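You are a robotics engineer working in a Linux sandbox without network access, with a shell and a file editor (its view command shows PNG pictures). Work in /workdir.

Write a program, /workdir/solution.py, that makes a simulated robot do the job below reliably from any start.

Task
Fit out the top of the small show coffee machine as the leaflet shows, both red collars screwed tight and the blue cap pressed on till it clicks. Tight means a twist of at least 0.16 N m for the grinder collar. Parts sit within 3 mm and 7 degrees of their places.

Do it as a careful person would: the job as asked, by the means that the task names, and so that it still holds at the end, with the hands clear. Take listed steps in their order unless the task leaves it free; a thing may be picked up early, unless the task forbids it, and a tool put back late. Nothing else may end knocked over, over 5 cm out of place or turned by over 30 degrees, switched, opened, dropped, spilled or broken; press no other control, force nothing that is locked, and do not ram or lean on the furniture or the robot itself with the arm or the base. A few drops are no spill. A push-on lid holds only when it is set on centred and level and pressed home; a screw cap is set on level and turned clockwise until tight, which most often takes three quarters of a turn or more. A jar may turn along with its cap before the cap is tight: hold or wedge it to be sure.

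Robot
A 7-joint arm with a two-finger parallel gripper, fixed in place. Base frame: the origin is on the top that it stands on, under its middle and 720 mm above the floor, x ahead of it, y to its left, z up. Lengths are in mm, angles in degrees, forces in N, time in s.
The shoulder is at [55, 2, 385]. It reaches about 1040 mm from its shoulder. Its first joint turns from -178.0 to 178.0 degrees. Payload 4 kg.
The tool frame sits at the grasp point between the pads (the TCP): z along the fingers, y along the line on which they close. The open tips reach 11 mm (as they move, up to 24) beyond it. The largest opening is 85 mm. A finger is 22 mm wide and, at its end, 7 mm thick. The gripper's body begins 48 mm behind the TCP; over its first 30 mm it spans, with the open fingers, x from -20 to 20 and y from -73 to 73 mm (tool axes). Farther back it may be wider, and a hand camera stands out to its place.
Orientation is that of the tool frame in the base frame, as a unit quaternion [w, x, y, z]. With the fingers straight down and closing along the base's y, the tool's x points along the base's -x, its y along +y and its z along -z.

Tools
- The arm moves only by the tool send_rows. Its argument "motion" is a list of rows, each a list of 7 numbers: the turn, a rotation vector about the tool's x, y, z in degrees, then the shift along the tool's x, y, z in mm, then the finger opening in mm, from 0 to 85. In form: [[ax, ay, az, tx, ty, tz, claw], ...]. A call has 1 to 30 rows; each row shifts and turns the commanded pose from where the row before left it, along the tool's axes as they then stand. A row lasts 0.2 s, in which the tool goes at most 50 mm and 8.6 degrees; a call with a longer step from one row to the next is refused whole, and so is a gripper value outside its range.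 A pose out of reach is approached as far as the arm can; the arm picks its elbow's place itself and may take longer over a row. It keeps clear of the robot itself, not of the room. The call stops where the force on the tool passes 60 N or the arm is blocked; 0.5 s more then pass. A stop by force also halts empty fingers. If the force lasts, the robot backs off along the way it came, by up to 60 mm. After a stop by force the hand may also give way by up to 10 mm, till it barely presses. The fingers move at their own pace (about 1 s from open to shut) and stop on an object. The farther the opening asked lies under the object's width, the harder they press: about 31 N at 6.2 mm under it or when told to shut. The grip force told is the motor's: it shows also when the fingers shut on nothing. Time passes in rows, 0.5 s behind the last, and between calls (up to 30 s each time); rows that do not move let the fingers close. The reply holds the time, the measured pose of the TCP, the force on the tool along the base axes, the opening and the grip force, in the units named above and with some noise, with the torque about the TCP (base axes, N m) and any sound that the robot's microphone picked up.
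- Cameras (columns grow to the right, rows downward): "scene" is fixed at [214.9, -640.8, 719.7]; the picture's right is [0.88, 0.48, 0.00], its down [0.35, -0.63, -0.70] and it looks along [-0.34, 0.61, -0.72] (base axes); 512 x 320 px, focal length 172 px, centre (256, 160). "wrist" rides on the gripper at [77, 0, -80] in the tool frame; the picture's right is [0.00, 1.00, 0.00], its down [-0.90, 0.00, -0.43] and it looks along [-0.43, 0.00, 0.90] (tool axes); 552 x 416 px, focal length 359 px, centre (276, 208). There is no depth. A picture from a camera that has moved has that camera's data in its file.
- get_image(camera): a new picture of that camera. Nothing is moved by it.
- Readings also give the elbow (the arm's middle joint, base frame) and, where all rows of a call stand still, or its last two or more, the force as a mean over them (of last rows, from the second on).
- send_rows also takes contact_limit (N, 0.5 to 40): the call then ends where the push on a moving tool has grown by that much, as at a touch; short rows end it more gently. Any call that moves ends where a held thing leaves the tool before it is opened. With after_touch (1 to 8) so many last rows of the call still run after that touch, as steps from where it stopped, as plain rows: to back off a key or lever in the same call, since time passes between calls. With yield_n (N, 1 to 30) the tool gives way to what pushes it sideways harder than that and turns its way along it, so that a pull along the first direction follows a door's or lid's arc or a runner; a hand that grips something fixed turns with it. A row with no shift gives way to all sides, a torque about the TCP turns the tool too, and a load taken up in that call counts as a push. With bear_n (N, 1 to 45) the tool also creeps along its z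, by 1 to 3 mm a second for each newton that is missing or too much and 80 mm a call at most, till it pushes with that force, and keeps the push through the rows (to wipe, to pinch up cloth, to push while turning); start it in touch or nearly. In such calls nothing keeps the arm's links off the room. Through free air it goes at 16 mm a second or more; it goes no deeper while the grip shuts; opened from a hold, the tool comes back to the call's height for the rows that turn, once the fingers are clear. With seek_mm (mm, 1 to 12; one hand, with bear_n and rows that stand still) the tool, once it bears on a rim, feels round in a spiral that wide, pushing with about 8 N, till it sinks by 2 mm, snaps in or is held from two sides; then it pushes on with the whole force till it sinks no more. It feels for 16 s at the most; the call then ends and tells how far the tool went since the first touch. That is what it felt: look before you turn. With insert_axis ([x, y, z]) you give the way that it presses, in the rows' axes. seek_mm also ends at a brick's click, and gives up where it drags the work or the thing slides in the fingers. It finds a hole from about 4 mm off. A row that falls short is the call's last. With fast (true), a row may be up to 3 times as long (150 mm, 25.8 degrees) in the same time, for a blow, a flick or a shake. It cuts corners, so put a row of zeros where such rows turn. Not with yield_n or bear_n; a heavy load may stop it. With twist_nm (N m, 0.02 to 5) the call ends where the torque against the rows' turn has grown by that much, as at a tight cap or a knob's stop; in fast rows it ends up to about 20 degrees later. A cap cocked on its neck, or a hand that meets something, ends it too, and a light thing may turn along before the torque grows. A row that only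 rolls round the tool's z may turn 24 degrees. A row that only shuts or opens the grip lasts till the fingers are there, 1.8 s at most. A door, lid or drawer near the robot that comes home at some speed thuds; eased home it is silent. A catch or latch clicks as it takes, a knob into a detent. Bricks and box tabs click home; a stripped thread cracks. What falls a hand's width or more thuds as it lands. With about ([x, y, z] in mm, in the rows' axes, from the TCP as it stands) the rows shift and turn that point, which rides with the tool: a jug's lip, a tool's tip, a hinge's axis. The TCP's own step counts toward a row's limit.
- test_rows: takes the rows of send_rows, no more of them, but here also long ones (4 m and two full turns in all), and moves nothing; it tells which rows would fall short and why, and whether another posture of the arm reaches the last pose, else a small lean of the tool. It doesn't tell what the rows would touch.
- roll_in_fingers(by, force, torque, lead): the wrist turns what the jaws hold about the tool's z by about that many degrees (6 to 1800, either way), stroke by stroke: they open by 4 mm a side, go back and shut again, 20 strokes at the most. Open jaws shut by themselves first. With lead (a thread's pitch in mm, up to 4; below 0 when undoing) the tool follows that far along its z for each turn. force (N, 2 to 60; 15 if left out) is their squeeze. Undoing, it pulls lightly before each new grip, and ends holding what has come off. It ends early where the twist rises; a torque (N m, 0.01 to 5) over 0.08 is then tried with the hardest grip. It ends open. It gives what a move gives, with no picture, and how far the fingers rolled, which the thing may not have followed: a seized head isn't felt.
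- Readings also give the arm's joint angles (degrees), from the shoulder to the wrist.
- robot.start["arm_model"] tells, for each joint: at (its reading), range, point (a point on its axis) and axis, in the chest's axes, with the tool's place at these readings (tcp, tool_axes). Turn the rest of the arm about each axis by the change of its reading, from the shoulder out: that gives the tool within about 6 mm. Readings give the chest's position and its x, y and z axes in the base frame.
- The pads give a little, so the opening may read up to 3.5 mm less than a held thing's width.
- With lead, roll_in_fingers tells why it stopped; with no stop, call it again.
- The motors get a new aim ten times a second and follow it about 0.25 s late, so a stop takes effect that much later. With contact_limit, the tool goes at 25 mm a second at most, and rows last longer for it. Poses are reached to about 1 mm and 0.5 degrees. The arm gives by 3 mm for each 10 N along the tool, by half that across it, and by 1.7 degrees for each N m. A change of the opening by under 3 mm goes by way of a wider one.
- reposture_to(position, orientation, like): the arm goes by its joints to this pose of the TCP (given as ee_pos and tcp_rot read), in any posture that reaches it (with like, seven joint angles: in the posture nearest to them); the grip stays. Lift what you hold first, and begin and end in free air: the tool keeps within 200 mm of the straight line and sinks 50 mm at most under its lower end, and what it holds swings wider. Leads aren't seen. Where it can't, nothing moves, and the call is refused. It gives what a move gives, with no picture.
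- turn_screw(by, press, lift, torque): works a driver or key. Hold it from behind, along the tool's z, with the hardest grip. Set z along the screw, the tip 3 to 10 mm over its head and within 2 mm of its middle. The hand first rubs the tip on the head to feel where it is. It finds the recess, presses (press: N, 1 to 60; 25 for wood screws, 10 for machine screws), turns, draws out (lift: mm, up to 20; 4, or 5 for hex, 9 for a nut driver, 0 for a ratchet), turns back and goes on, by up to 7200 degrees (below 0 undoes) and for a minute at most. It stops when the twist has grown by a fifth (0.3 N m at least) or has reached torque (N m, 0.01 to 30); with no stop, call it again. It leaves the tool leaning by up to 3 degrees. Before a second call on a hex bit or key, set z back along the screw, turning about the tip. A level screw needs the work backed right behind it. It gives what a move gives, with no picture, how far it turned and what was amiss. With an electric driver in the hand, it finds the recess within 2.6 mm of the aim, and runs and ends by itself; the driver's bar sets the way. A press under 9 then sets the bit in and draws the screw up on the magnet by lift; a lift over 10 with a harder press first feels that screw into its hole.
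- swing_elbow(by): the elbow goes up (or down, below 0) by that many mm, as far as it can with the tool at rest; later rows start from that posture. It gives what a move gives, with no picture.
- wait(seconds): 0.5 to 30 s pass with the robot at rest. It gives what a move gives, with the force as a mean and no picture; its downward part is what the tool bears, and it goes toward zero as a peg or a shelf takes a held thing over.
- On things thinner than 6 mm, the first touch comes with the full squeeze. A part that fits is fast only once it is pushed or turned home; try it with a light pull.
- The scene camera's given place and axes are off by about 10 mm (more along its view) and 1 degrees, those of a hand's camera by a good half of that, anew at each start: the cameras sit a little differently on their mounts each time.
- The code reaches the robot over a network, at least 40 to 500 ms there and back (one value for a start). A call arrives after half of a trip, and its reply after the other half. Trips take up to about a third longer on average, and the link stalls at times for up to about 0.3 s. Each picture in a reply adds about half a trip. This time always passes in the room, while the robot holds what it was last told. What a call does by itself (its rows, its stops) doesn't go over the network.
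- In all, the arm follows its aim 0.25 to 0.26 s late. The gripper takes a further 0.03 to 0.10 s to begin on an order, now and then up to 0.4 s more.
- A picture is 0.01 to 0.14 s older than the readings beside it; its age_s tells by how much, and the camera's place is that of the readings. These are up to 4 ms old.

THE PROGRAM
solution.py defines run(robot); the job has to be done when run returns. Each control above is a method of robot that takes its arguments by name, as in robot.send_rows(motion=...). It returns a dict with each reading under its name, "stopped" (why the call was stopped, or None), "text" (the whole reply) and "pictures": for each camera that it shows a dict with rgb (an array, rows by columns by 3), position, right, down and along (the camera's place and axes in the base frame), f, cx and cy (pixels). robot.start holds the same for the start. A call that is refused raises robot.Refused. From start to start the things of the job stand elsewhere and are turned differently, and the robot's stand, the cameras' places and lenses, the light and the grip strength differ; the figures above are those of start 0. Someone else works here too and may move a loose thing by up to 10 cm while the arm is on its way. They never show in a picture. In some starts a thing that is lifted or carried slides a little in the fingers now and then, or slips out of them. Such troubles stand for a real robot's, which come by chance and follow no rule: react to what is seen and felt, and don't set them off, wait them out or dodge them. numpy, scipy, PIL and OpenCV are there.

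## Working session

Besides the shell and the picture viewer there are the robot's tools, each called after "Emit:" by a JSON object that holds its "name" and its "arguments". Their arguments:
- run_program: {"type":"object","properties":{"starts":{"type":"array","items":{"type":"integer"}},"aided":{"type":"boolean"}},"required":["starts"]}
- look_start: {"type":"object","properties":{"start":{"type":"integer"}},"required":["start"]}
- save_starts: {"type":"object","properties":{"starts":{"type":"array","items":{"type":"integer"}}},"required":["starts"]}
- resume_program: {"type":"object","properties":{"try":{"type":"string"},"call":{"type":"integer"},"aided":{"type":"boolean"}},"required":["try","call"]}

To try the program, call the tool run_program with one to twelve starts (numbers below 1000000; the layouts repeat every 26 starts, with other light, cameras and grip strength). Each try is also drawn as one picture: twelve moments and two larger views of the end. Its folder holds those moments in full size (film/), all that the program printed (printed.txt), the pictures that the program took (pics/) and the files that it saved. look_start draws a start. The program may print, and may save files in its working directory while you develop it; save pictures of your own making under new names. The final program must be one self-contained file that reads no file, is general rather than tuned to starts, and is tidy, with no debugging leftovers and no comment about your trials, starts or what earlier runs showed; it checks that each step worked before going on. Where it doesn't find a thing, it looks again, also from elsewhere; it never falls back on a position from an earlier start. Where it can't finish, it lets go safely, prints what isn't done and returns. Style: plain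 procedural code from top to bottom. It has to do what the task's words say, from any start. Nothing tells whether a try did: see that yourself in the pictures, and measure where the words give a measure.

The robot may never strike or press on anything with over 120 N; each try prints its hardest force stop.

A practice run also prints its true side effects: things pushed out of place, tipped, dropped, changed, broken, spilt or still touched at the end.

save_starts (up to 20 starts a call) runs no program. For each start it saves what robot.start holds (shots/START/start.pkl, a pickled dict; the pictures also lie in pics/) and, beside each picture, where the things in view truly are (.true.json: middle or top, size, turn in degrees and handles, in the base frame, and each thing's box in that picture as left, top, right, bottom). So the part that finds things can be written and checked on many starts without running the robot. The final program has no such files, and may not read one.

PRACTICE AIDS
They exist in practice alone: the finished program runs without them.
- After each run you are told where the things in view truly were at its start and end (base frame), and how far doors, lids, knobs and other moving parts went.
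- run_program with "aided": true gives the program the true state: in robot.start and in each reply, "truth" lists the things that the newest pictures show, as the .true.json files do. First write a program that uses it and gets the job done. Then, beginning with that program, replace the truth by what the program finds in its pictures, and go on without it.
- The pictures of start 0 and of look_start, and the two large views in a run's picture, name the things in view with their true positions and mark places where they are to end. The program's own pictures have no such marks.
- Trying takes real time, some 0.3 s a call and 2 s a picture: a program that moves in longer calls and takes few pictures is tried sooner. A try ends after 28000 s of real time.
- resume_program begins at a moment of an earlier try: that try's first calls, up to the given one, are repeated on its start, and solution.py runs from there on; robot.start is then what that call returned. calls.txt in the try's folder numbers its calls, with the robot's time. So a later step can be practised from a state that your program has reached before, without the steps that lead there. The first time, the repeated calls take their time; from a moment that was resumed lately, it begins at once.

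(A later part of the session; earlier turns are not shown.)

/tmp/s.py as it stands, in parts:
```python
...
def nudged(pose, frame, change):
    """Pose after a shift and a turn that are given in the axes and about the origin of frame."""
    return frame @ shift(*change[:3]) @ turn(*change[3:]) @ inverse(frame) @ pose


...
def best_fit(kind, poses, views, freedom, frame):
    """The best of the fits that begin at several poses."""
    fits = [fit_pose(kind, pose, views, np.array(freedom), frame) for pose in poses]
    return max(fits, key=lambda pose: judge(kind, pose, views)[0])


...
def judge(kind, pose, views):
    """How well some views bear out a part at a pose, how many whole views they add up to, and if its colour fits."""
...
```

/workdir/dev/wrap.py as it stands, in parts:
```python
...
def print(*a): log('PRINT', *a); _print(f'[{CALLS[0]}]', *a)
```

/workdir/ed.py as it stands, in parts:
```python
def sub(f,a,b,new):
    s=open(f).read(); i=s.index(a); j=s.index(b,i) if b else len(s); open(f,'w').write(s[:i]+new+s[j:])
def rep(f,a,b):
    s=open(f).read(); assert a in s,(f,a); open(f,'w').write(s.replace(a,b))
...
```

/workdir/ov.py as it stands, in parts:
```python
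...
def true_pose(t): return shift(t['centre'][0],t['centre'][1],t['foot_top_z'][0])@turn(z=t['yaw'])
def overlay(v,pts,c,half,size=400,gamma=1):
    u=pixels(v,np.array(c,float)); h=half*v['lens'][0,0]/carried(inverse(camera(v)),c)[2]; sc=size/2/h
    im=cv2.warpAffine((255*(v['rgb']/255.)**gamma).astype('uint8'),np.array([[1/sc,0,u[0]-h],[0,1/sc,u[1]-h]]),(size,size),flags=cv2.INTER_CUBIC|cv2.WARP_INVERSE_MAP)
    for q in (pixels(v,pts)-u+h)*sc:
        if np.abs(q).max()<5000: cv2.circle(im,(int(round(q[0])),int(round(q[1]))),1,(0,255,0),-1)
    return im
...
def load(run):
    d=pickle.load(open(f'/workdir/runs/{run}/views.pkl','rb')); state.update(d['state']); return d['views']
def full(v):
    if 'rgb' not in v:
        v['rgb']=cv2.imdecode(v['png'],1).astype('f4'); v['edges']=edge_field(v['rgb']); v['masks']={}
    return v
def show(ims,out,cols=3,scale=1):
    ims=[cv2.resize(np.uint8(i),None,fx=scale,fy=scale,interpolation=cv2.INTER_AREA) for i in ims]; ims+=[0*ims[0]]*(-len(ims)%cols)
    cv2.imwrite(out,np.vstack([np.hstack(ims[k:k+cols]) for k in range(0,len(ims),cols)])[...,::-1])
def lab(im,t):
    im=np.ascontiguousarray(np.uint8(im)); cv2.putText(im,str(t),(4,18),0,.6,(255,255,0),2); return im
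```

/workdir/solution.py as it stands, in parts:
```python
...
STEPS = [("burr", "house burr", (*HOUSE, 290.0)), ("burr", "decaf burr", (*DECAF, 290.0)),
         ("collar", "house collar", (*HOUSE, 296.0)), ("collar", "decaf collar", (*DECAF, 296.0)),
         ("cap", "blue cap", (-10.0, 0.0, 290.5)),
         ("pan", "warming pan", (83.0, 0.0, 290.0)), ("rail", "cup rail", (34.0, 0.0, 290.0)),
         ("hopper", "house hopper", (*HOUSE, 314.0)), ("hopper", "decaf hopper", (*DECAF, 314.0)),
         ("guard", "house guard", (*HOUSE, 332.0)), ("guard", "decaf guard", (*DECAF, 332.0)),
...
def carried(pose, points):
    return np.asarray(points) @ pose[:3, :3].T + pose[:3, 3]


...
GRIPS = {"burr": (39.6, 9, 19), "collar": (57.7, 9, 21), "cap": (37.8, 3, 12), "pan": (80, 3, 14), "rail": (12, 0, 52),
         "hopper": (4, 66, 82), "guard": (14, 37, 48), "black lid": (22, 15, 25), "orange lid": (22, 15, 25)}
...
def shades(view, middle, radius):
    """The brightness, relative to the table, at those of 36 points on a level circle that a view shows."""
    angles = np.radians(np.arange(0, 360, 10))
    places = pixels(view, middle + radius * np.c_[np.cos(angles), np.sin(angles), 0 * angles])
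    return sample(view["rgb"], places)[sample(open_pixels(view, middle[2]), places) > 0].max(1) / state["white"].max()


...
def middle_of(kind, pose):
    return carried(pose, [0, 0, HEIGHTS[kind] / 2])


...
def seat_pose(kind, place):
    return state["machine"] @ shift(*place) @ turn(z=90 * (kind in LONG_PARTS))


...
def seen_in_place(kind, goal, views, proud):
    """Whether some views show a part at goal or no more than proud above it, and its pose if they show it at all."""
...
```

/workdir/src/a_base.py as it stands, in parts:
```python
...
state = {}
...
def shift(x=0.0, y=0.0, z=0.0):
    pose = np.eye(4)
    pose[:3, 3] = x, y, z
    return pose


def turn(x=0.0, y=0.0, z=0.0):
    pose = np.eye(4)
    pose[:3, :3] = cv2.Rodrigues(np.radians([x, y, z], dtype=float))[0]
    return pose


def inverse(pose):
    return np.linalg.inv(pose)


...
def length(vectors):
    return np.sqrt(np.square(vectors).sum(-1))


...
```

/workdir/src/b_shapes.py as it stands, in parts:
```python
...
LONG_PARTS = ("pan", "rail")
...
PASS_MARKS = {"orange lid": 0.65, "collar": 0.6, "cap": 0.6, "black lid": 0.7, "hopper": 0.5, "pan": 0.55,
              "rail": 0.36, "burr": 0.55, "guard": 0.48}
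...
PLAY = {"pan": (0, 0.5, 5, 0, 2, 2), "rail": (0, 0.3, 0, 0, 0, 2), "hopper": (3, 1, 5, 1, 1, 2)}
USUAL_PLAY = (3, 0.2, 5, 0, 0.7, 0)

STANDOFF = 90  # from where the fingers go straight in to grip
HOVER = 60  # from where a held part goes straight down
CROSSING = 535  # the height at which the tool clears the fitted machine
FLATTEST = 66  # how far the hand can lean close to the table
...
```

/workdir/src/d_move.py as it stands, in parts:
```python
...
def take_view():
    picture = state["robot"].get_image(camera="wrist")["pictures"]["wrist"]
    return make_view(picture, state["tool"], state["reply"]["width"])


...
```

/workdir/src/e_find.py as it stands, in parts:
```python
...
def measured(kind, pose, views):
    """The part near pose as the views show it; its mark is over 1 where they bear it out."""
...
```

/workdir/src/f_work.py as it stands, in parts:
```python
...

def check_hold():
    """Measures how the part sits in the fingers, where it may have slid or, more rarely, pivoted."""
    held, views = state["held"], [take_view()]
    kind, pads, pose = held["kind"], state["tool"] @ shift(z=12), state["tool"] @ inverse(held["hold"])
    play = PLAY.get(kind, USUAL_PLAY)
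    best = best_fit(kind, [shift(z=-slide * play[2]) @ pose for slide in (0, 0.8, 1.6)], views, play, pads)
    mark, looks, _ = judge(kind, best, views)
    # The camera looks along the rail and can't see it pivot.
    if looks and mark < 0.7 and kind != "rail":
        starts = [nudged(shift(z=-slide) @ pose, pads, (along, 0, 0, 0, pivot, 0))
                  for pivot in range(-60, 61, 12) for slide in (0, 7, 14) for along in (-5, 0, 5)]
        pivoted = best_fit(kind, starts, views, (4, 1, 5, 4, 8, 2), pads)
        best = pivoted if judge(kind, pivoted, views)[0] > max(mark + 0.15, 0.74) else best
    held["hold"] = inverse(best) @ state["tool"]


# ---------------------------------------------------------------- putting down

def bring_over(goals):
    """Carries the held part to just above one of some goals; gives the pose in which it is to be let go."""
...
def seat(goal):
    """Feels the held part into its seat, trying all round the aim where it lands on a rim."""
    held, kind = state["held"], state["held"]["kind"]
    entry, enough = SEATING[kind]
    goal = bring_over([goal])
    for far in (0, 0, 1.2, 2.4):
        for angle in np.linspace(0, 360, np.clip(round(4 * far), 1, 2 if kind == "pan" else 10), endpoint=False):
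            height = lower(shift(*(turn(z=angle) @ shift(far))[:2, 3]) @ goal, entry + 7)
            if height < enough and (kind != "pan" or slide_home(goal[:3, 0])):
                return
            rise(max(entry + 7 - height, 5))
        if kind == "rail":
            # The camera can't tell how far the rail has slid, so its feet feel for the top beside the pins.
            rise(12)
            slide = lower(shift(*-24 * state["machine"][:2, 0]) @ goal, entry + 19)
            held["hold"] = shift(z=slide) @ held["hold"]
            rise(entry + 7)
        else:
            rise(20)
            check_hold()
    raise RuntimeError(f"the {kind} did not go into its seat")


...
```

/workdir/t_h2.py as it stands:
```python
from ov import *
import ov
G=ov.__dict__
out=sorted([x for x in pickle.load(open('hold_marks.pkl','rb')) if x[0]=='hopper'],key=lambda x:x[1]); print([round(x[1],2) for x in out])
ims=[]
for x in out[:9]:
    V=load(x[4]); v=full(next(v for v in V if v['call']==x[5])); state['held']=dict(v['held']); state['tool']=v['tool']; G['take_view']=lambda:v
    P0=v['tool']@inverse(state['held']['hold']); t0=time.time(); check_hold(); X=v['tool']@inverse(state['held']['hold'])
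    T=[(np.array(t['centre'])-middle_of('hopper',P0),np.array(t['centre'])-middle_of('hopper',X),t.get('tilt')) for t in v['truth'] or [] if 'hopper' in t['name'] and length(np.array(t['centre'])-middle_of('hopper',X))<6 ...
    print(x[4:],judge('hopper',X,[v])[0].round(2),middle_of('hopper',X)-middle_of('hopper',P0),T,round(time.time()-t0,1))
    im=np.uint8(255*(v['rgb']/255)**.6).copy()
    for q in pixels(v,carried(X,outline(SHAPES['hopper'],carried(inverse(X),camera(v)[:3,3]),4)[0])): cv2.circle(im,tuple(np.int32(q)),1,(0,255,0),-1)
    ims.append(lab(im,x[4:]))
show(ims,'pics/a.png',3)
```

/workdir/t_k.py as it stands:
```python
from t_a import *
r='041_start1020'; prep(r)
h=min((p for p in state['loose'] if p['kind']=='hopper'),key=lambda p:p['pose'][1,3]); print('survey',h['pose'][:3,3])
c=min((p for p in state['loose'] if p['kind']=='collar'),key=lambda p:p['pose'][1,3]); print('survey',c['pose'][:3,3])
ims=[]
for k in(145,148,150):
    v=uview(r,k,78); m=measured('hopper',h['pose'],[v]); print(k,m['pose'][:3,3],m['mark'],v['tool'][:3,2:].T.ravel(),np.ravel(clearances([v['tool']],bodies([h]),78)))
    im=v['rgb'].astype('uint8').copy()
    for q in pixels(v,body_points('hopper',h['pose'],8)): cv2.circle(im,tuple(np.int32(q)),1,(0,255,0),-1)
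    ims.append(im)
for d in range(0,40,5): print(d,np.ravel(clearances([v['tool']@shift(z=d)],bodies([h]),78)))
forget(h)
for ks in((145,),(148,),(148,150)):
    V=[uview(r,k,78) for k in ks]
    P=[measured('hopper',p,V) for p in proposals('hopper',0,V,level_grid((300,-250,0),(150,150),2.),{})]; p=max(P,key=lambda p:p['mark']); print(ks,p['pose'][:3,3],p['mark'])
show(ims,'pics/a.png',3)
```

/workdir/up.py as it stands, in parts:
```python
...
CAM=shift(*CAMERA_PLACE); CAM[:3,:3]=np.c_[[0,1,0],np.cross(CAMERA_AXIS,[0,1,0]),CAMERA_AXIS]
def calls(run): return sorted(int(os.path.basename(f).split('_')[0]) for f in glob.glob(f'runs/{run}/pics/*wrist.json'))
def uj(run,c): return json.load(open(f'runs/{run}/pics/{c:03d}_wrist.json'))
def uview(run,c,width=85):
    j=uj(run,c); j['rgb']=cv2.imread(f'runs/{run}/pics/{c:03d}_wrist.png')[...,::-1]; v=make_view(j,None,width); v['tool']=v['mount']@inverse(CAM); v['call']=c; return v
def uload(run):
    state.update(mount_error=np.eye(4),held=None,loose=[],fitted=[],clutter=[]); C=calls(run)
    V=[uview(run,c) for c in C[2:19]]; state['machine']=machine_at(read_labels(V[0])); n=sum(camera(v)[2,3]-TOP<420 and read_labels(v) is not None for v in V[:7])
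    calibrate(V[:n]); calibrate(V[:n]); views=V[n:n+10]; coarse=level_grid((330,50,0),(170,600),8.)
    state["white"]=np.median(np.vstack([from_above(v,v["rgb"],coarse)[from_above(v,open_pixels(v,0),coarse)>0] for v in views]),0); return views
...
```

View /workdir/pics/a.png

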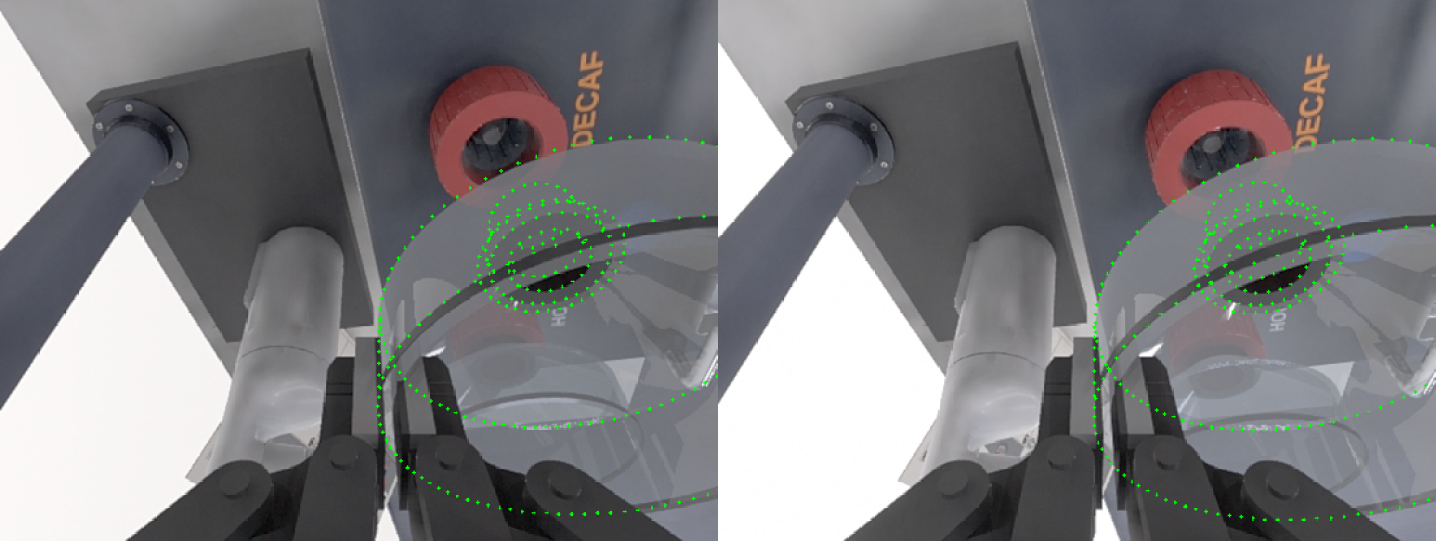

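```bash
cd /workdir && export OMP_NUM_THREADS=1 OPENBLAS_NUM_THREADS=1; cat ed.py; python3 - <<'EOF'
from ed import *
sub(F,'def check_hold():','# ---------------------------------------------------------------- putting down','''def check_hold():
    """Measures how the part sits in the fingers, where it may have slid or, more rarely, sagged or pivoted."""
    held, views = state["held"], [take_view()]
    kind, pads, pose = held["kind"], state["tool"] @ shift(z=12), state["tool"] @ inverse(held["hold"])
    play = PLAY.get(kind, USUAL_PLAY)
    best = best_fit(kind, [shift(z=-slide * play[2]) @ pose for slide in (0, 0.8, 1.6)], views, play, pads)
    # The camera looks along the rail and can't see it pivot.
    for changes, freedom, least in {"rail": [], "hopper": [SAGGED, PIVOTED]}.get(kind, [PIVOTED]):
        mark, looks, _ = judge(kind, best, views)
        if looks and mark < 0.7:
            starts = [nudged(shift(z=-slide) @ pose, pads, change) for change in changes for slide in (0, 7, 14)]
            askew = best_fit(kind, starts, views, freedom, pads)
            best = askew if judge(kind, askew, views)[0] > max(mark + 0.15, least) else best
    held["seen"] = kind in LONG_PARTS or judge(kind, best, views)[0] > 0.3
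    if held["seen"]:
        held["hold"] = inverse(best) @ state["tool"]


''')
rep(B,'''USUAL_PLAY = (3, 0.2, 5, 0, 0.7, 0)
''','''USUAL_PLAY = (3, 0.2, 5, 0, 0.7, 0)
# For a part that sits askew: the shifts and turns from which a fit is begun, its play, and the mark it must reach.
SAGGED = [(0, 0, 0, sag, 0, twist) for sag in range(-20, 21, 4) for twist in (-4, 0, 4)], (3, 1, 5, 3, 3, 3), 0.45
PIVOTED = [(along, 0, 0, 0, pivot, 0) for pivot in range(-60, 61, 12) for along in (-5, 0, 5)], (4, 1, 5, 4, 8, 2), 0.74
''')
rep(F,'''    for far in (0, 0, 1.2, 2.4):
        for angle''','''    for far in (0, 0, 1.2, 2.4):
        if not held["seen"]:
            raise RuntimeError(f"the {kind} could not be made out in the fingers")
        for angle''')
EOF
grep -n "putting down" -B22 src/f_work.py | head -40; cat > t_n.py <<'EOF'
from ov import *
KN={'burr':'burr','collar':'collar','cap':'cap','pan':'pan','rail':'rail','hopper':'bean hopper','guard':'guard'}
out=[]
for f in sorted(glob.glob('runs/03[17]*/views.pkl')):
    r=f.split('/')[1]; V=load(r)
    for v in V:
        if 'pick' in v['who'] and v['truth']:
            full(v)
            for t in v['truth']:
                n=t['name']; k='black lid' if 'black' in n and 'lid' in n else 'orange lid' if 'lid' in n else next((k for k in('guard','burr','collar','cap','pan','rail','hopper') if k in n),None)
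                if not k or t['foot_top_z'][0]>3 or (t.get('tilt') or 0)>2: continue
                P=true_pose(t)
                if length((P-v['tool'])[:2,3])>280: continue
                ms=[measured(k,P@turn(z=a),[v]) for a in((0,90) if k in LONG_PARTS else(0,))]; m=max(ms,key=lambda m:m['mark'])
                out.append((k,float(m['mark']),float(m['looks']),r,v['call'],'sight' in v['who'],float(judge(k,m['pose'],[v])[0]/PASS_MARKS[k])))
            for key in('rgb','edges','masks'): v.pop(key)
pickle.dump(out,open('nb.pkl','wb'))
print(len(out))
for lk in(.2,.4,.6,.8):
    o=[x for x in out if x[2]>lk]; print(lk,len(o),[(th,sum(x[1]<th for x in o),sum(x[6]<th for x in o)) for th in(.3,.4,.5,.6)])
for x in out:
    if x[2]>.4 and x[6]<.5: print(x)
EOF
time python3 t_n.py; python3 t_k.py
```

```text
def sub(f,a,b,new):
    s=open(f).read(); i=s.index(a); j=s.index(b,i) if b else len(s); open(f,'w').write(s[:i]+new+s[j:])
def rep(f,a,b):
    s=open(f).read(); assert a in s,(f,a); open(f,'w').write(s.replace(a,b))
A,B,C,D,E_,F=['/workdir/src/'+n+'.py' for n in('a_base','b_shapes','c_see','d_move','e_find','f_work')]
217-        look_over(carried(state["tool"], [0, 0, tip_reach(0)]) * [1, 1, 0], 130)
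218-    return bool(plan)
219-
220-
221-def check_hold():
222-    """Measures how the part sits in the fingers, where it may have slid or, more rarely, sagged or pivoted."""
223-    held, views = state["held"], [take_view()]
224-    kind, pads, pose = held["kind"], state["tool"] @ shift(z=12), state["tool"] @ inverse(held["hold"])
225-    play = PLAY.get(kind, USUAL_PLAY)
226-    best = best_fit(kind, [shift(z=-slide * play[2]) @ pose for slide in (0, 0.8, 1.6)], views, play, pads)
227-    # The camera looks along the rail and can't see it pivot.
228-    for changes, freedom, least in {"rail": [], "hopper": [SAGGED, PIVOTED]}.get(kind, [PIVOTED]):
229-        mark, looks, _ = judge(kind, best, views)
230-        if looks and mark < 0.7:
231-            starts = [nudged(shift(z=-slide) @ pose, pads, change) for change in changes for slide in (0, 7, 14)]
232-            askew = best_fit(kind, starts, views, freedom, pads)
233-            best = askew if judge(kind, askew, views)[0] > max(mark + 0.15, least) else best
234-    held["seen"] = kind in LONG_PARTS or judge(kind, best, views)[0] > 0.3
235-    if held["seen"]:
236-        held["hold"] = inverse(best) @ state["tool"]
237-
238-
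239:# ---------------------------------------------------------------- putting down
3164
0.2 1838 [(0.3, 197, 2), (0.4, 197, 2), (0.5, 199, 4), (0.6, 201, 6)]
0.4 1614 [(0.3, 172, 0), (0.4, 172, 0), (0.5, 174, 2), (0.6, 176, 4)]
0.6 1481 [(0.3, 151, 0), (0.4, 151, 0), (0.5, 151, 0), (0.6, 151, 0)]
0.8 1234 [(0.3, 120, 0), (0.4, 120, 0), (0.5, 120, 0), (0.6, 120, 0)]
('hopper', 0.47811332358144576, 0.4628969370947228, '031_start128', 344, False, 0.47811332358144576)
('hopper', 0.40588877005377555, 0.458035235250909, '031_start128', 461, False, 0.40588877005377555)
041_start1020 missing []
survey [ 297.73 -283.76    0.  ]
survey [ 356.44 -153.96    0.  ]
145 [ 298.07 -283.94    0.  ] 1.6527474047198014 [   0.23   -0.12   -0.97  373.82 -162.57  312.09] [40. 35.]
148 [ 297.73 -283.76    0.  ] 0 [  -0.1     0.26   -0.96  363.72 -178.24  116.59] [31.98 35.  ]
150 [ 297.73 -283.76    0.  ] 0 [  -0.1     0.26   -0.96  361.23 -165.69   64.33] [28.37 11.38]
0 [28.37 11.38]
5 [29.53  9.06]
10 [30.69  8.93]
15 [31.86 10.19]
20 [33.03  8.85]
25 [34.21  9.16]
30 [35.39 10.34]
35 [36.62  8.73]
(145,) [ 298.07 -283.95    0.  ] 1.6650706669594424
(148,) [ 304.22 -224.39    0.  ] 1.59603789812917
(148, 150) [ 304.22 -224.37    0.  ] 1.0807507511875654
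real	5m9.737s
user	5m7.936s
sys	0m0.700s
```

```bash
cd /workdir && export OMP_NUM_THREADS=1 OPENBLAS_NUM_THREADS=1; python3 t_h2.py 2>&1 | cut -c1-200 | tail -9; python3 t_k2.py 2>&1 | grep "^45"| cut -c1-250; cat src/*.py > solution.py; awk 'length>120' solution.py; python3 -m pyflakes solution.py 2>&1 | head; python3 -c "import solution"
```

```text
('031_start146', 298, 0) 0.71 [ -6.48  11.27 -24.91] [(array([ -6.08,  11.4 , -25.39]), array([ 0.4 ,  0.13, -0.48]), 15)] 4.9
('037_start180', 356, 17) 0.1 [0. 0. 0.] [(array([-1.49, -2.45,  5.52]), array([-1.49, -2.45,  5.52]), 4)] 9.8
('037_start180', 351, 15) 0.06 [0. 0. 0.] [(array([-0.59, -1.97,  1.1 ]), array([-0.59, -1.97,  1.1 ]), 2)] 9.9
('031_start140', 353, 7) 0.59 [-2.41 -1.98  0.41] [(array([-2.05, -1.75,  0.17]), array([ 0.37,  0.22, -0.24]), 1)] 10.0
('031_start117', 496, 43) 0.4 [-0.94 -0.38 -0.46] [(array([-0.68, -0.83,  1.29]), array([ 0.26, -0.45,  1.74]), 2)] 9.7
('037_start173', 349, 43) 0.41 [-1.34  1.42 -0.36] [(array([ 0.53, -0.34,  0.77]), array([ 1.87, -1.76,  1.12]), 2)] 10.0
('031_start140', 358, 7) 0.63 [-2.19 -1.41  0.76] [(array([-1.63, -1.25,  0.92]), array([0.56, 0.16, 0.16]), 2)] 9.8
('031_start117', 501, 43) 0.42 [-0.39  0.22 -0.34] [(array([-0.47, -0.03,  1.06]), array([-0.08, -0.25,  1.4 ]), 2)] 10.6
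('037_start174', 411, 0) 0.69 [-0.88  0.43  0.25] [(array([-0.14,  1.28, -0.35]), array([ 0.74,  0.84, -0.6 ]), 0)] 10.2
451 [ 0.71  0.5  58.31] [0. 0. 1.] (np.float64(-0.08600419818577788), np.float64(0.5320415224913494), np.True_) -> [ 0.71  0.5  58.31] [0. 0. 1.] (np.float64(-0.08600419818577788), np.float64(0.5320415224913494), np.True_)
456 [ 2.56 -0.57 47.83] [-0.02 -0.01  1.  ] (np.float64(-0.02706477429792115), np.float64(0.5171301903114187), np.True_) -> [ 2.56 -0.57 47.83] [-0.02 -0.01  1.  ] (np.float64(-0.02706477429792115), np.float64(0.5171301903114187), np.True_)
python3.13: No module named pyflakes
```

Emit:
{"name": "run_program", "arguments": {"starts": [1025,1026,1027,1028,1029,1030,1031,1032,1033,1034,1035,1036]}}

```text
start 1025: the program ran to its end; ended at 1038 s after 454 calls; force stops 0; side effects: none; picture: runs/044_start1025/film.png
truly, at the start (base frame, mm): cup warming pan middle [477.0, -259.0, 10.0], turned 81.0 degrees; ring burr middle [512.0, 88.0, 12.0], turned -133.0 degrees; empty bean hopper middle [256.0, -303.0, 43.0], turned 176.0 degrees; finger guard middle [320.0, -170.0, 28.0], turned -74.0 degrees; house lid middle [426.0, -461.0, 15.0], turned -87.0 degrees; ring burr middle [547.0, 297.0, 12.0], turned 16.0 degrees; tablet chute cap middle [296.0, -430.0, 10.0], turned 21.0 degrees; grinder collar middle [371.0, -324.0, 16.0], turned 91.0 degrees
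truly, at the end (base frame, mm): cup warming pan middle [411.0, 49.0, 300.0], turned -90.0 degrees; cup rail middle [361.0, 50.0, 319.0], turned 90.0 degrees; empty bean hopper middle [237.0, -22.0, 357.0], turned -128.0 degrees; finger guard middle [237.0, -22.0, 360.0], turned 60.0 degrees; house lid middle [236.0, -21.0, 408.0], turned 73.0 degrees; empty bean hopper middle [237.0, 123.0, 357.0], turned 49.0 degrees; decaf lid middle [237.0, 121.0, 408.0], turned 150.0 degrees; tablet chute cap middle [317.0, 50.0, 300.0], turned 101.0 degrees; grinder collar middle [237.0, -22.0, 312.0], turned 121.0 degrees; grinder collar middle [237.0, 122.0, 312.0], turned -111.0 degrees
All parts are fitted.

start 1026: the program ran to its end; ended at 988 s after 425 calls; force stops 0; side effects: none; picture: runs/044_start1026/film.png
truly, at the start (base frame, mm): cup warming pan middle [460.0, -221.0, 10.0], turned 95.0 degrees; cup rail middle [468.0, 531.0, 29.0], turned -81.0 degrees; empty bean hopper middle [231.0, -293.0, 43.0], turned 87.0 degrees; finger guard middle [474.0, -450.0, 28.0], turned -57.0 degrees; house lid middle [250.0, -481.0, 15.0], turned -161.0 degrees; ring burr middle [291.0, 478.0, 12.0], turned 20.0 degrees; empty bean hopper middle [244.0, 348.0, 43.0], turned -68.0 degrees; finger guard middle [308.0, 650.0, 28.0], turned 176.0 degrees; decaf lid middle [102.0, 521.0, 15.0], turned -70.0 degrees; grinder collar middle [171.0, -104.0, 16.0], turned 64.0 degrees; grinder collar middle [380.0, 389.0, 16.0], turned -116.0 degrees
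truly, at the end (base frame, mm): cup warming pan middle [411.0, 99.0, 300.0], turned -90.0 degrees; cup rail middle [361.0, 100.0, 319.0], turned -90.0 degrees; empty bean hopper middle [237.0, 28.0, 357.0], turned 176.0 degrees; finger guard middle [237.0, 28.0, 360.0], turned -7.0 degrees; house lid middle [237.0, 28.0, 408.0], turned -71.0 degrees; empty bean hopper middle [237.0, 172.0, 357.0], turned -78.0 degrees; finger guard middle [237.0, 172.0, 360.0], turned 165.0 degrees; decaf lid middle [236.0, 171.0, 408.0], turned -110.0 degrees; tablet chute cap middle [317.0, 100.0, 300.0], turned -62.0 degrees; grinder collar middle [237.0, 28.0, 312.0], turned 134.0 degrees; grinder collar middle [237.0, 172.0, 312.0], turned -116.0 degrees
All parts are fitted.

start 1027: the program ran to its end; ended at 1378 s after 589 calls; force stops 0; side effects: none; picture: runs/044_start1027/film.png
truly, at the start (base frame, mm): cup warming pan middle [489.0, -216.0, 10.0], turned 90.0 degrees; cup rail middle [476.0, 340.0, 29.0], turned 73.0 degrees; ring burr middle [371.0, -196.0, 12.0], turned -125.0 degrees; empty bean hopper middle [234.0, -240.0, 43.0], turned -94.0 degrees; finger guard middle [362.0, -305.0, 28.0], turned 29.0 degrees; house lid middle [252.0, -448.0, 15.0], turned 36.0 degrees; ring burr middle [413.0, 536.0, 12.0], turned -47.0 degrees; empty bean hopper middle [39.0, 295.0, 38.0], turned 18.0 degrees; finger guard middle [296.0, 240.0, 28.0], turned 17.0 degrees; decaf lid middle [219.0, 422.0, 15.0], turned 168.0 degrees; tablet chute cap middle [421.0, -400.0, 10.0], turned -30.0 degrees; grinder collar middle [485.0, -510.0, 16.0], turned -137.0 degrees; grinder collar middle [378.0, 354.0, 16.0], turned -7.0 degrees
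truly, at the end (base frame, mm): cup warming pan middle [410.0, 49.0, 300.0], turned -90.0 degrees; cup rail middle [361.0, 50.0, 319.0], turned 90.0 degrees; empty bean hopper middle [238.0, -23.0, 357.0], turned -33.0 degrees; finger guard middle [238.0, -23.0, 360.0], turned 179.0 degrees; house lid middle [237.0, -22.0, 408.0], turned 97.0 degrees; empty bean hopper middle [237.0, 122.0, 357.0], turned 30.0 degrees; decaf lid middle [237.0, 122.0, 408.0], turned 132.0 degrees; tablet chute cap middle [317.0, 50.0, 300.0], turned 40.0 degrees; grinder collar middle [237.0, -22.0, 312.0], turned -87.0 degrees; grinder collar middle [237.0, 122.0, 312.0], turned -18.0 degrees
cup rail: the rail slipped out of the fingers
decaf lid: the orange lid slipped out of the fingers
All parts are fitted.

start 1028: the program ran to its end; ended at 1170 s after 464 calls; force stops 0; side effects: none; picture: runs/044_start1028/film.png
truly, at the start (base frame, mm): cup rail middle [436.0, 462.0, 29.0], turned -92.0 degrees; ring burr middle [506.0, 55.0, 12.0], turned -51.0 degrees; ring burr middle [308.0, 346.0, 12.0], turned -61.0 degrees; empty bean hopper middle [91.0, 293.0, 43.0], turned -157.0 degrees; finger guard middle [357.0, 512.0, 28.0], turned 145.0 degrees; decaf lid middle [223.0, 526.0, 15.0], turned -111.0 degrees; grinder collar middle [446.0, 260.0, 16.0], turned 156.0 degrees
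truly, at the end (base frame, mm): cup warming pan middle [410.0, 49.0, 300.0], turned -90.0 degrees; cup rail middle [362.0, 50.0, 319.0], turned -90.0 degrees; empty bean hopper middle [237.0, -21.0, 357.0], turned 129.0 degrees; house lid middle [237.0, -22.0, 408.0], turned 133.0 degrees; empty bean hopper middle [237.0, 123.0, 357.0], turned 155.0 degrees; finger guard middle [237.0, 122.0, 360.0], turned 135.0 degrees; decaf lid middle [236.0, 122.0, 408.0], turned -151.0 degrees; tablet chute cap middle [317.0, 50.0, 300.0], turned -29.0 degrees; grinder collar middle [237.0, -22.0, 312.0], turned 158.0 degrees; grinder collar middle [237.0, 122.0, 312.0], turned 122.0 degrees
house collar: the collar is no longer where it was
All parts are fitted.

start 1029: the program ran to its end; ended at 1252 s after 525 calls; force stops 0; side effects: none; picture: runs/044_start1029/film.png
truly, at the start (base frame, mm): cup rail middle [475.0, 430.0, 29.0], turned -107.0 degrees; house lid middle [248.0, -492.0, 15.0], turned -83.0 degrees; ring burr middle [309.0, 296.0, 12.0], turned 117.0 degrees; empty bean hopper middle [163.0, 288.0, 43.0], turned -32.0 degrees; finger guard middle [315.0, 597.0, 28.0], turned -79.0 degrees; decaf lid middle [168.0, 515.0, 15.0], turned 178.0 degrees; tablet chute cap middle [425.0, -511.0, 10.0], turned 46.0 degrees; grinder collar middle [288.0, 448.0, 16.0], turned 73.0 degrees
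truly, at the end (base frame, mm): cup warming pan middle [411.0, 50.0, 300.0], turned -90.0 degrees; cup rail middle [361.0, 50.0, 319.0], turned -90.0 degrees; empty bean hopper middle [237.0, -22.0, 357.0], turned -124.0 degrees; finger guard middle [237.0, -23.0, 360.0], turned 166.0 degrees; house lid middle [237.0, -23.0, 408.0], turned -9.0 degrees; empty bean hopper middle [237.0, 123.0, 357.0], turned -93.0 degrees; finger guard middle [237.0, 123.0, 360.0], turned -74.0 degrees; decaf lid middle [236.0, 123.0, 408.0], turned 138.0 degrees; tablet chute cap middle [317.0, 50.0, 300.0], turned 115.0 degrees; grinder collar middle [237.0, -22.0, 312.0], turned -58.0 degrees; grinder collar middle [237.0, 122.0, 312.0], turned 46.0 degrees
house hopper: the hopper slipped out of the fingers
house lid: the black lid slipped out of the fingers
All parts are fitted.

start 1030: the program ran to its end; ended at 1261 s after 503 calls; force stops 0; side effects: none; picture: runs/044_start1030/film.png
truly, at the start (base frame, mm): cup warming pan middle [490.0, -296.0, 10.0], turned 87.0 degrees; cup rail middle [473.0, 432.0, 29.0], turned 104.0 degrees; ring burr middle [469.0, -118.0, 12.0], turned 146.0 degrees; empty bean hopper middle [275.0, -254.0, 43.0], turned -6.0 degrees; finger guard middle [390.0, -237.0, 28.0], turned 173.0 degrees; house lid middle [272.0, -428.0, 15.0], turned 93.0 degrees; empty bean hopper middle [160.0, 281.0, 43.0], turned 112.0 degrees; finger guard middle [276.0, 367.0, 28.0], turned 78.0 degrees; tablet chute cap middle [209.0, -120.0, 10.0], turned 37.0 degrees; grinder collar middle [422.0, -470.0, 16.0], turned 30.0 degrees; grinder collar middle [351.0, 448.0, 16.0], turned 106.0 degrees
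truly, at the end (base frame, mm): cup warming pan middle [410.0, 49.0, 300.0], turned -90.0 degrees; cup rail middle [361.0, 50.0, 319.0], turned 90.0 degrees; empty bean hopper middle [236.0, -22.0, 357.0], turned 51.0 degrees; finger guard middle [236.0, -22.0, 360.0], turned -40.0 degrees; house lid middle [237.0, -23.0, 408.0], turned 154.0 degrees; empty bean hopper middle [238.0, 122.0, 357.0], turned 53.0 degrees; decaf lid middle [239.0, 122.0, 408.0], turned -5.0 degrees; tablet chute cap middle [317.0, 50.0, 300.0], turned 157.0 degrees; grinder collar middle [237.0, -22.0, 312.0], turned 79.0 degrees; grinder collar middle [237.0, 122.0, 312.0], turned 86.0 degrees
house burr: the burr is no longer where it was
decaf burr: the burr slipped out of the fingers
All parts are fitted.

start 1031: the program ran to its end; ended at 1020 s after 453 calls; force stops 0; side effects: none; picture: runs/044_start1031/film.png
truly, at the start (base frame, mm): cup warming pan middle [484.0, -280.0, 10.0], turned 86.0 degrees; cup rail middle [469.0, 543.0, 29.0], turned 97.0 degrees; ring burr middle [372.0, -139.0, 12.0], turned 80.0 degrees; empty bean hopper middle [266.0, -249.0, 43.0], turned -4.0 degrees; finger guard middle [358.0, -513.0, 28.0], turned -160.0 degrees; house lid middle [299.0, -398.0, 15.0], turned 0.0 degrees; ring burr middle [396.0, 329.0, 12.0], turned 59.0 degrees; empty bean hopper middle [153.0, 291.0, 43.0], turned 78.0 degrees; finger guard middle [268.0, 486.0, 28.0], turned 44.0 degrees; decaf lid middle [259.0, 619.0, 15.0], turned 87.0 degrees; tablet chute cap middle [516.0, -437.0, 10.0], turned 165.0 degrees; grinder collar middle [384.0, -239.0, 16.0], turned 163.0 degrees; grinder collar middle [486.0, 254.0, 16.0],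 turned 46.0 degrees
truly, at the end (base frame, mm): cup warming pan middle [411.0, 49.0, 300.0], turned -90.0 degrees; cup rail middle [361.0, 50.0, 319.0], turned 90.0 degrees; empty bean hopper middle [237.0, -21.0, 357.0], turned 55.0 degrees; finger guard middle [236.0, -21.0, 360.0], turned -91.0 degrees; house lid middle [237.0, -22.0, 408.0], turned 91.0 degrees; empty bean hopper middle [238.0, 122.0, 357.0], turned 29.0 degrees; finger guard middle [237.0, 122.0, 360.0], turned 14.0 degrees; decaf lid middle [237.0, 121.0, 408.0], turned 67.0 degrees; tablet chute cap middle [317.0, 50.0, 300.0], turned -135.0 degrees; grinder collar middle [237.0, -22.0, 312.0], turned 164.0 degrees; grinder collar middle [237.0, 122.0, 312.0], turned 47.0 degrees
warming pan: the pan slipped out of the fingers
All parts are fitted.

start 1032: the program ran to its end; ended at 1089 s after 430 calls; force stops 0; side effects: none; picture: runs/044_start1032/film.png
truly, at the start (base frame, mm): cup warming pan middle [429.0, -365.0, 10.0], turned 65.0 degrees; cup rail middle [495.0, 256.0, 29.0], turned 85.0 degrees; ring burr middle [221.0, -449.0, 12.0], turned 166.0 degrees; empty bean hopper middle [251.0, -288.0, 43.0], turned -125.0 degrees; finger guard middle [218.0, -577.0, 28.0], turned -140.0 degrees; house lid middle [332.0, -579.0, 15.0], turned -174.0 degrees; ring burr middle [385.0, 294.0, 12.0], turned 116.0 degrees; empty bean hopper middle [235.0, 229.0, 43.0], turned 163.0 degrees; decaf lid middle [125.0, 383.0, 15.0], turned 93.0 degrees; tablet chute cap middle [481.0, -623.0, 10.0], turned 175.0 degrees; grinder collar middle [297.0, -430.0, 16.0], turned 99.0 degrees
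truly, at the end (base frame, mm): cup warming pan middle [409.0, -49.0, 300.0], turned 90.0 degrees; cup rail middle [360.0, -50.0, 319.0], turned -90.0 degrees; empty bean hopper middle [237.0, -122.0, 357.0], turned -53.0 degrees; house lid middle [236.0, -122.0, 408.0], turned -23.0 degrees; empty bean hopper middle [237.0, 22.0, 357.0], turned 124.0 degrees; finger guard middle [237.0, 22.0, 360.0], turned 146.0 degrees; decaf lid middle [237.0, 22.0, 408.0], turned 23.0 degrees; tablet chute cap middle [317.0, -50.0, 300.0], turned -133.0 degrees; grinder collar middle [237.0, -122.0, 312.0], turned 130.0 degrees; grinder collar middle [237.0, 22.0, 312.0], turned 20.0 degrees
All parts are fitted.

start 1033: the program ran to its end; ended at 1052 s after 439 calls; force stops 0; side effects: none; picture: runs/044_start1033/film.png
truly, at the start (base frame, mm): cup warming pan middle [489.0, -217.0, 10.0], turned 89.0 degrees; cup rail middle [495.0, 409.0, 29.0], turned -90.0 degrees; ring burr middle [523.0, -428.0, 12.0], turned 119.0 degrees; empty bean hopper middle [338.0, -221.0, 43.0], turned -14.0 degrees; finger guard middle [339.0, -518.0, 28.0], turned -114.0 degrees; ring burr middle [418.0, 311.0, 12.0], turned 146.0 degrees; empty bean hopper middle [235.0, 333.0, 43.0], turned 176.0 degrees; finger guard middle [437.0, 585.0, 28.0], turned -22.0 degrees; decaf lid middle [147.0, 529.0, 15.0], turned -134.0 degrees; tablet chute cap middle [491.0, -507.0, 10.0], turned -173.0 degrees; grinder collar middle [431.0, -407.0, 16.0], turned 163.0 degrees; grinder collar middle [367.0, 395.0, 16.0], turned 152.0 degrees
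truly, at the end (base frame, mm): cup warming pan middle [410.0, 49.0, 300.0], turned -90.0 degrees; cup rail middle [361.0, 50.0, 319.0], turned -90.0 degrees; empty bean hopper middle [237.0, -23.0, 357.0], turned 28.0 degrees; finger guard middle [236.0, -23.0, 360.0], turned -34.0 degrees; house lid middle [237.0, -22.0, 408.0], turned 150.0 degrees; empty bean hopper middle [237.0, 122.0, 357.0], turned 148.0 degrees; finger guard middle [237.0, 121.0, 360.0], turned 177.0 degrees; decaf lid middle [236.0, 122.0, 408.0], turned -174.0 degrees; tablet chute cap middle [317.0, 50.0, 300.0], turned -103.0 degrees; grinder collar middle [237.0, -22.0, 312.0], turned -157.0 degrees; grinder collar middle [237.0, 122.0, 312.0], turned 142.0 degrees
All parts are fitted.

start 1034: the program ran to its end; ended at 1221 s after 503 calls; force stops 0; side effects: none; picture: runs/044_start1034/film.png
truly, at the start (base frame, mm): cup warming pan middle [499.0, -296.0, 10.0], turned 91.0 degrees; cup rail middle [212.0, 232.0, 29.0], turned -1.0 degrees; ring burr middle [262.0, -181.0, 12.0], turned 125.0 degrees; empty bean hopper middle [251.0, -308.0, 43.0], turned -89.0 degrees; finger guard middle [353.0, -187.0, 28.0], turned 160.0 degrees; house lid middle [291.0, -509.0, 15.0], turned 146.0 degrees; ring burr middle [491.0, 276.0, 12.0], turned 2.0 degrees; empty bean hopper middle [213.0, 359.0, 43.0], turned -68.0 degrees; finger guard middle [351.0, 413.0, 28.0], turned -112.0 degrees; decaf lid middle [140.0, 556.0, 15.0], turned 39.0 degrees; tablet chute cap middle [432.0, -492.0, 10.0], turned 51.0 degrees; grinder collar middle [458.0, -132.0, 16.0], turned 80.0 degrees; grinder collar middle [453.0, 372.0, 16.0], turned 92.0 degrees
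truly, at the end (base frame, mm): cup warming pan middle [409.0, 49.0, 300.0], turned -90.0 degrees; cup rail middle [361.0, 51.0, 319.0], turned -90.0 degrees; empty bean hopper middle [237.0, -22.0, 357.0], turned -25.0 degrees; finger guard middle [238.0, -22.0, 360.0], turned -60.0 degrees; house lid middle [237.0, -23.0, 408.0], turned -153.0 degrees; empty bean hopper middle [238.0, 122.0, 357.0], turned -89.0 degrees; finger guard middle [238.0, 122.0, 360.0], turned -113.0 degrees; decaf lid middle [238.0, 121.0, 408.0], turned -1.0 degrees; tablet chute cap middle [317.0, 50.0, 300.0], turned 120.0 degrees; grinder collar middle [237.0, -22.0, 312.0], turned 108.0 degrees; grinder collar middle [237.0, 122.0, 312.0], turned 82.0 degrees
house collar: the collar is no longer where it was
All parts are fitted.

start 1035: the program ran to its end; ended at 1197 s after 464 calls; force stops 0; side effects: none; picture: runs/044_start1035/film.png
truly, at the start (base frame, mm): cup warming pan middle [496.0, -271.0, 10.0], turned 93.0 degrees; ring burr middle [502.0, -121.0, 12.0], turned -156.0 degrees; empty bean hopper middle [244.0, -192.0, 43.0], turned -16.0 degrees; finger guard middle [400.0, -446.0, 28.0], turned 161.0 degrees; house lid middle [253.0, -438.0, 15.0], turned -45.0 degrees; decaf lid middle [104.0, 469.0, 15.0], turned 160.0 degrees; tablet chute cap middle [365.0, -284.0, 10.0], turned 80.0 degrees; grinder collar middle [479.0, -468.0, 16.0], turned 98.0 degrees
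truly, at the end (base frame, mm): cup warming pan middle [410.0, 49.0, 300.0], turned -90.0 degrees; cup rail middle [361.0, 51.0, 319.0], turned -90.0 degrees; empty bean hopper middle [237.0, -23.0, 357.0], turned 35.0 degrees; finger guard middle [238.0, -22.0, 360.0], turned -40.0 degrees; house lid middle [237.0, -22.0, 408.0], turned 15.0 degrees; empty bean hopper middle [237.0, 121.0, 357.0], turned 68.0 degrees; decaf lid middle [236.0, 122.0, 408.0], turned 110.0 degrees; tablet chute cap middle [317.0, 50.0, 300.0], turned 141.0 degrees; grinder collar middle [237.0, -22.0, 312.0], turned 148.0 degrees; grinder collar middle [237.0, 122.0, 312.0], turned -156.0 degrees
All parts are fitted.

start 1036: the program ran to its end; ended at 1081 s after 464 calls; force stops 0; side effects: none; picture: runs/044_start1036/film.png
truly, at the start (base frame, mm): cup rail middle [524.0, 432.0, 29.0], turned 89.0 degrees; house lid middle [247.0, -459.0, 15.0], turned 71.0 degrees; ring burr middle [425.0, 475.0, 12.0], turned -70.0 degrees; empty bean hopper middle [172.0, 279.0, 43.0], turned 2.0 degrees; finger guard middle [300.0, 242.0, 28.0], turned 39.0 degrees; decaf lid middle [204.0, 427.0, 15.0], turned 93.0 degrees; grinder collar middle [398.0, 288.0, 16.0], turned -71.0 degrees
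truly, at the end (base frame, mm): cup warming pan middle [410.0, 49.0, 300.0], turned -90.0 degrees; cup rail middle [361.0, 50.0, 319.0], turned 90.0 degrees; empty bean hopper middle [237.0, -23.0, 357.0], turned 128.0 degrees; finger guard middle [237.0, -22.0, 360.0], turned 21.0 degrees; house lid middle [238.0, -22.0, 408.0], turned 141.0 degrees; empty bean hopper middle [237.0, 122.0, 357.0], turned -58.0 degrees; finger guard middle [236.0, 121.0, 360.0], turned -31.0 degrees; decaf lid middle [237.0, 123.0, 408.0], turned 63.0 degrees; tablet chute cap middle [317.0, 50.0, 300.0], turned -51.0 degrees; grinder collar middle [237.0, -22.0, 312.0], turned 120.0 degrees; grinder collar middle [237.0, 122.0, 312.0], turned -71.0 degrees
house guard: the guard is no longer where it was
All parts are fitted.
```

```bash
cd /workdir && export OMP_NUM_THREADS=1 OPENBLAS_NUM_THREADS=1; cp -r src bak/src_044; cp solution.py bak/solution_044.py; cat > verify.py <<'EOF'
# measures hidden parts (burrs, guards) in an unaided run's pictures and makes a sheet
from up import *
rows=[]
for d in sorted(glob.glob(f'runs/{sys.argv[1]}_*')):
    r=d.split('/')[1]; uload(r); C=calls(r); row=[]; txt=r
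    J={c:uj(r,c) for c in C}
    def tcp(c):
        j=J[c]; m=shift(*j['position']); m[:3,:3]=np.c_[j['right'],j['down'],j['along']]; return (m@inverse(CAM))[:3,3]
    for i in(0,1,9,10):
        kind,name,place=STEPS[i]; goal=seat_pose(kind,place); mid=middle_of(kind,goal); best=None
        cs=[c for c in C[17:] if length((tcp(c)-mid)[:2])<45 and 60<tcp(c)[2]-mid[2]<130]
        for c in cs:
            v=uview(r,c,GRIPS[kind][0]+14); ok,pose=seen_in_place(kind,goal,[v],0)
            if ok:
                m=judge(kind,pose,[v])[0]
                if kind=='burr' and shades(v,carried(pose,[0,0,24]),17.2).mean()<.42: continue
                if best is None or m>best[0]: best=m,c,v,pose
        if best is None: txt+=f' | {name} NOT SEEN'; row.append(np.zeros((130,130,3),'uint8')); continue
        m,c,v,pose=best; txt+=f' | {name} {c} {m:.2f} {(middle_of(kind,pose)-mid).round(1)}'
        row.append(overlay(v,np.zeros((1,3)),mid,34,130,.7))
    for c in C[-2:]:
        row.append(overlay(uview(r,c),np.zeros((1,3)),carried(state['machine'],[-20,0,340]),190,130,.7))
    rows.append(lab(np.hstack(row),r[-4:])); print(txt,flush=True)
show(rows,'pics/a.png',2)
EOF
time python3 verify.py 044
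```

```text
044_start1025 | house burr 111 0.81 [0.5 0.6 0.5] | decaf burr NOT SEEN | house guard 407 0.72 [ 0.1  0.  -0. ] | decaf guard 438 0.82 [0.6 0.6 0.2]
044_start1026 | house burr 94 0.74 [1.7 0.2 1.1] | decaf burr NOT SEEN | house guard 382 0.91 [ 0.8  0.2 -0.1] | decaf guard 409 1.02 [-0.6  0.1  0.1]
044_start1027 | house burr NOT SEEN | decaf burr 168 0.93 [0.8 0.8 1.8] | house guard 518 0.87 [ 1.  -0.7  0.4] | decaf guard 545 0.80 [-0.2  0.5 -0.6]
044_start1028 | house burr 114 0.80 [0.6 0.1 0.7] | decaf burr 139 0.98 [0.9 0.8 1.8] | house guard 431 0.80 [-0.3  1.4 -0.4] | decaf guard 456 1.01 [ 0.3  0.3 -0.2]
044_start1029 | house burr 112 0.89 [1.1 0.4 1.2] | decaf burr NOT SEEN | house guard 460 0.74 [-0.5 -0.4  0. ] | decaf guard 487 0.99 [0.2 0.9 0.3]
044_start1030 | house burr 132 0.91 [0.2 0.1 0.1] | decaf burr 194 0.93 [1.4 1.3 1.5] | house guard 472 0.76 [-1.  -0.3  0.2] | decaf guard 498 0.90 [ 0.2 -0.   0.2]
044_start1031 | house burr 95 0.81 [1.1 0.  1.1] | decaf burr 182 0.66 [0.6 0.5 0.9] | house guard 415 0.81 [-0.1  1.2  0.1] | decaf guard 441 0.79 [-0.  -0.3  0.2]
044_start1032 | house burr NOT SEEN | decaf burr 119 0.92 [0.7 0.1 1.1] | house guard 380 1.01 [-0.5 -1.2  0.2] | decaf guard 407 0.77 [ 0.3  0.3 -0.4]
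044_start1033 | house burr 97 0.96 [0.3 0.3 0.7] | decaf burr 186 0.46 [0.5 0.1 1. ] | house guard 387 0.88 [-0.7 -0.8  0.2] | decaf guard 424 0.72 [ 0.1 -0.5 -1.1]
044_start1034 | house burr NOT SEEN | decaf burr NOT SEEN | house guard NOT SEEN | decaf guard NOT SEEN
044_start1035 | house burr 125 0.75 [ 0.8 -0.3  0. ] | decaf burr 160 0.89 [-0.5  0.3 -0.5] | house guard 426 0.75 [ 1.6 -0.2  0.5] | decaf guard 453 0.88 [-0.2 -0.8  0.3]
044_start1036 | house burr 99 0.95 [1.2 0.3 0.9] | decaf burr 189 0.50 [-0.3  0.1 -0.6] | house guard 420 0.80 [-0.2 -0.1 -0.1] | decaf guard 449 0.83 [-0.3 -0.6  0.1]
real	0m33.928s
user	0m30.996s
sys	0m1.465s
```

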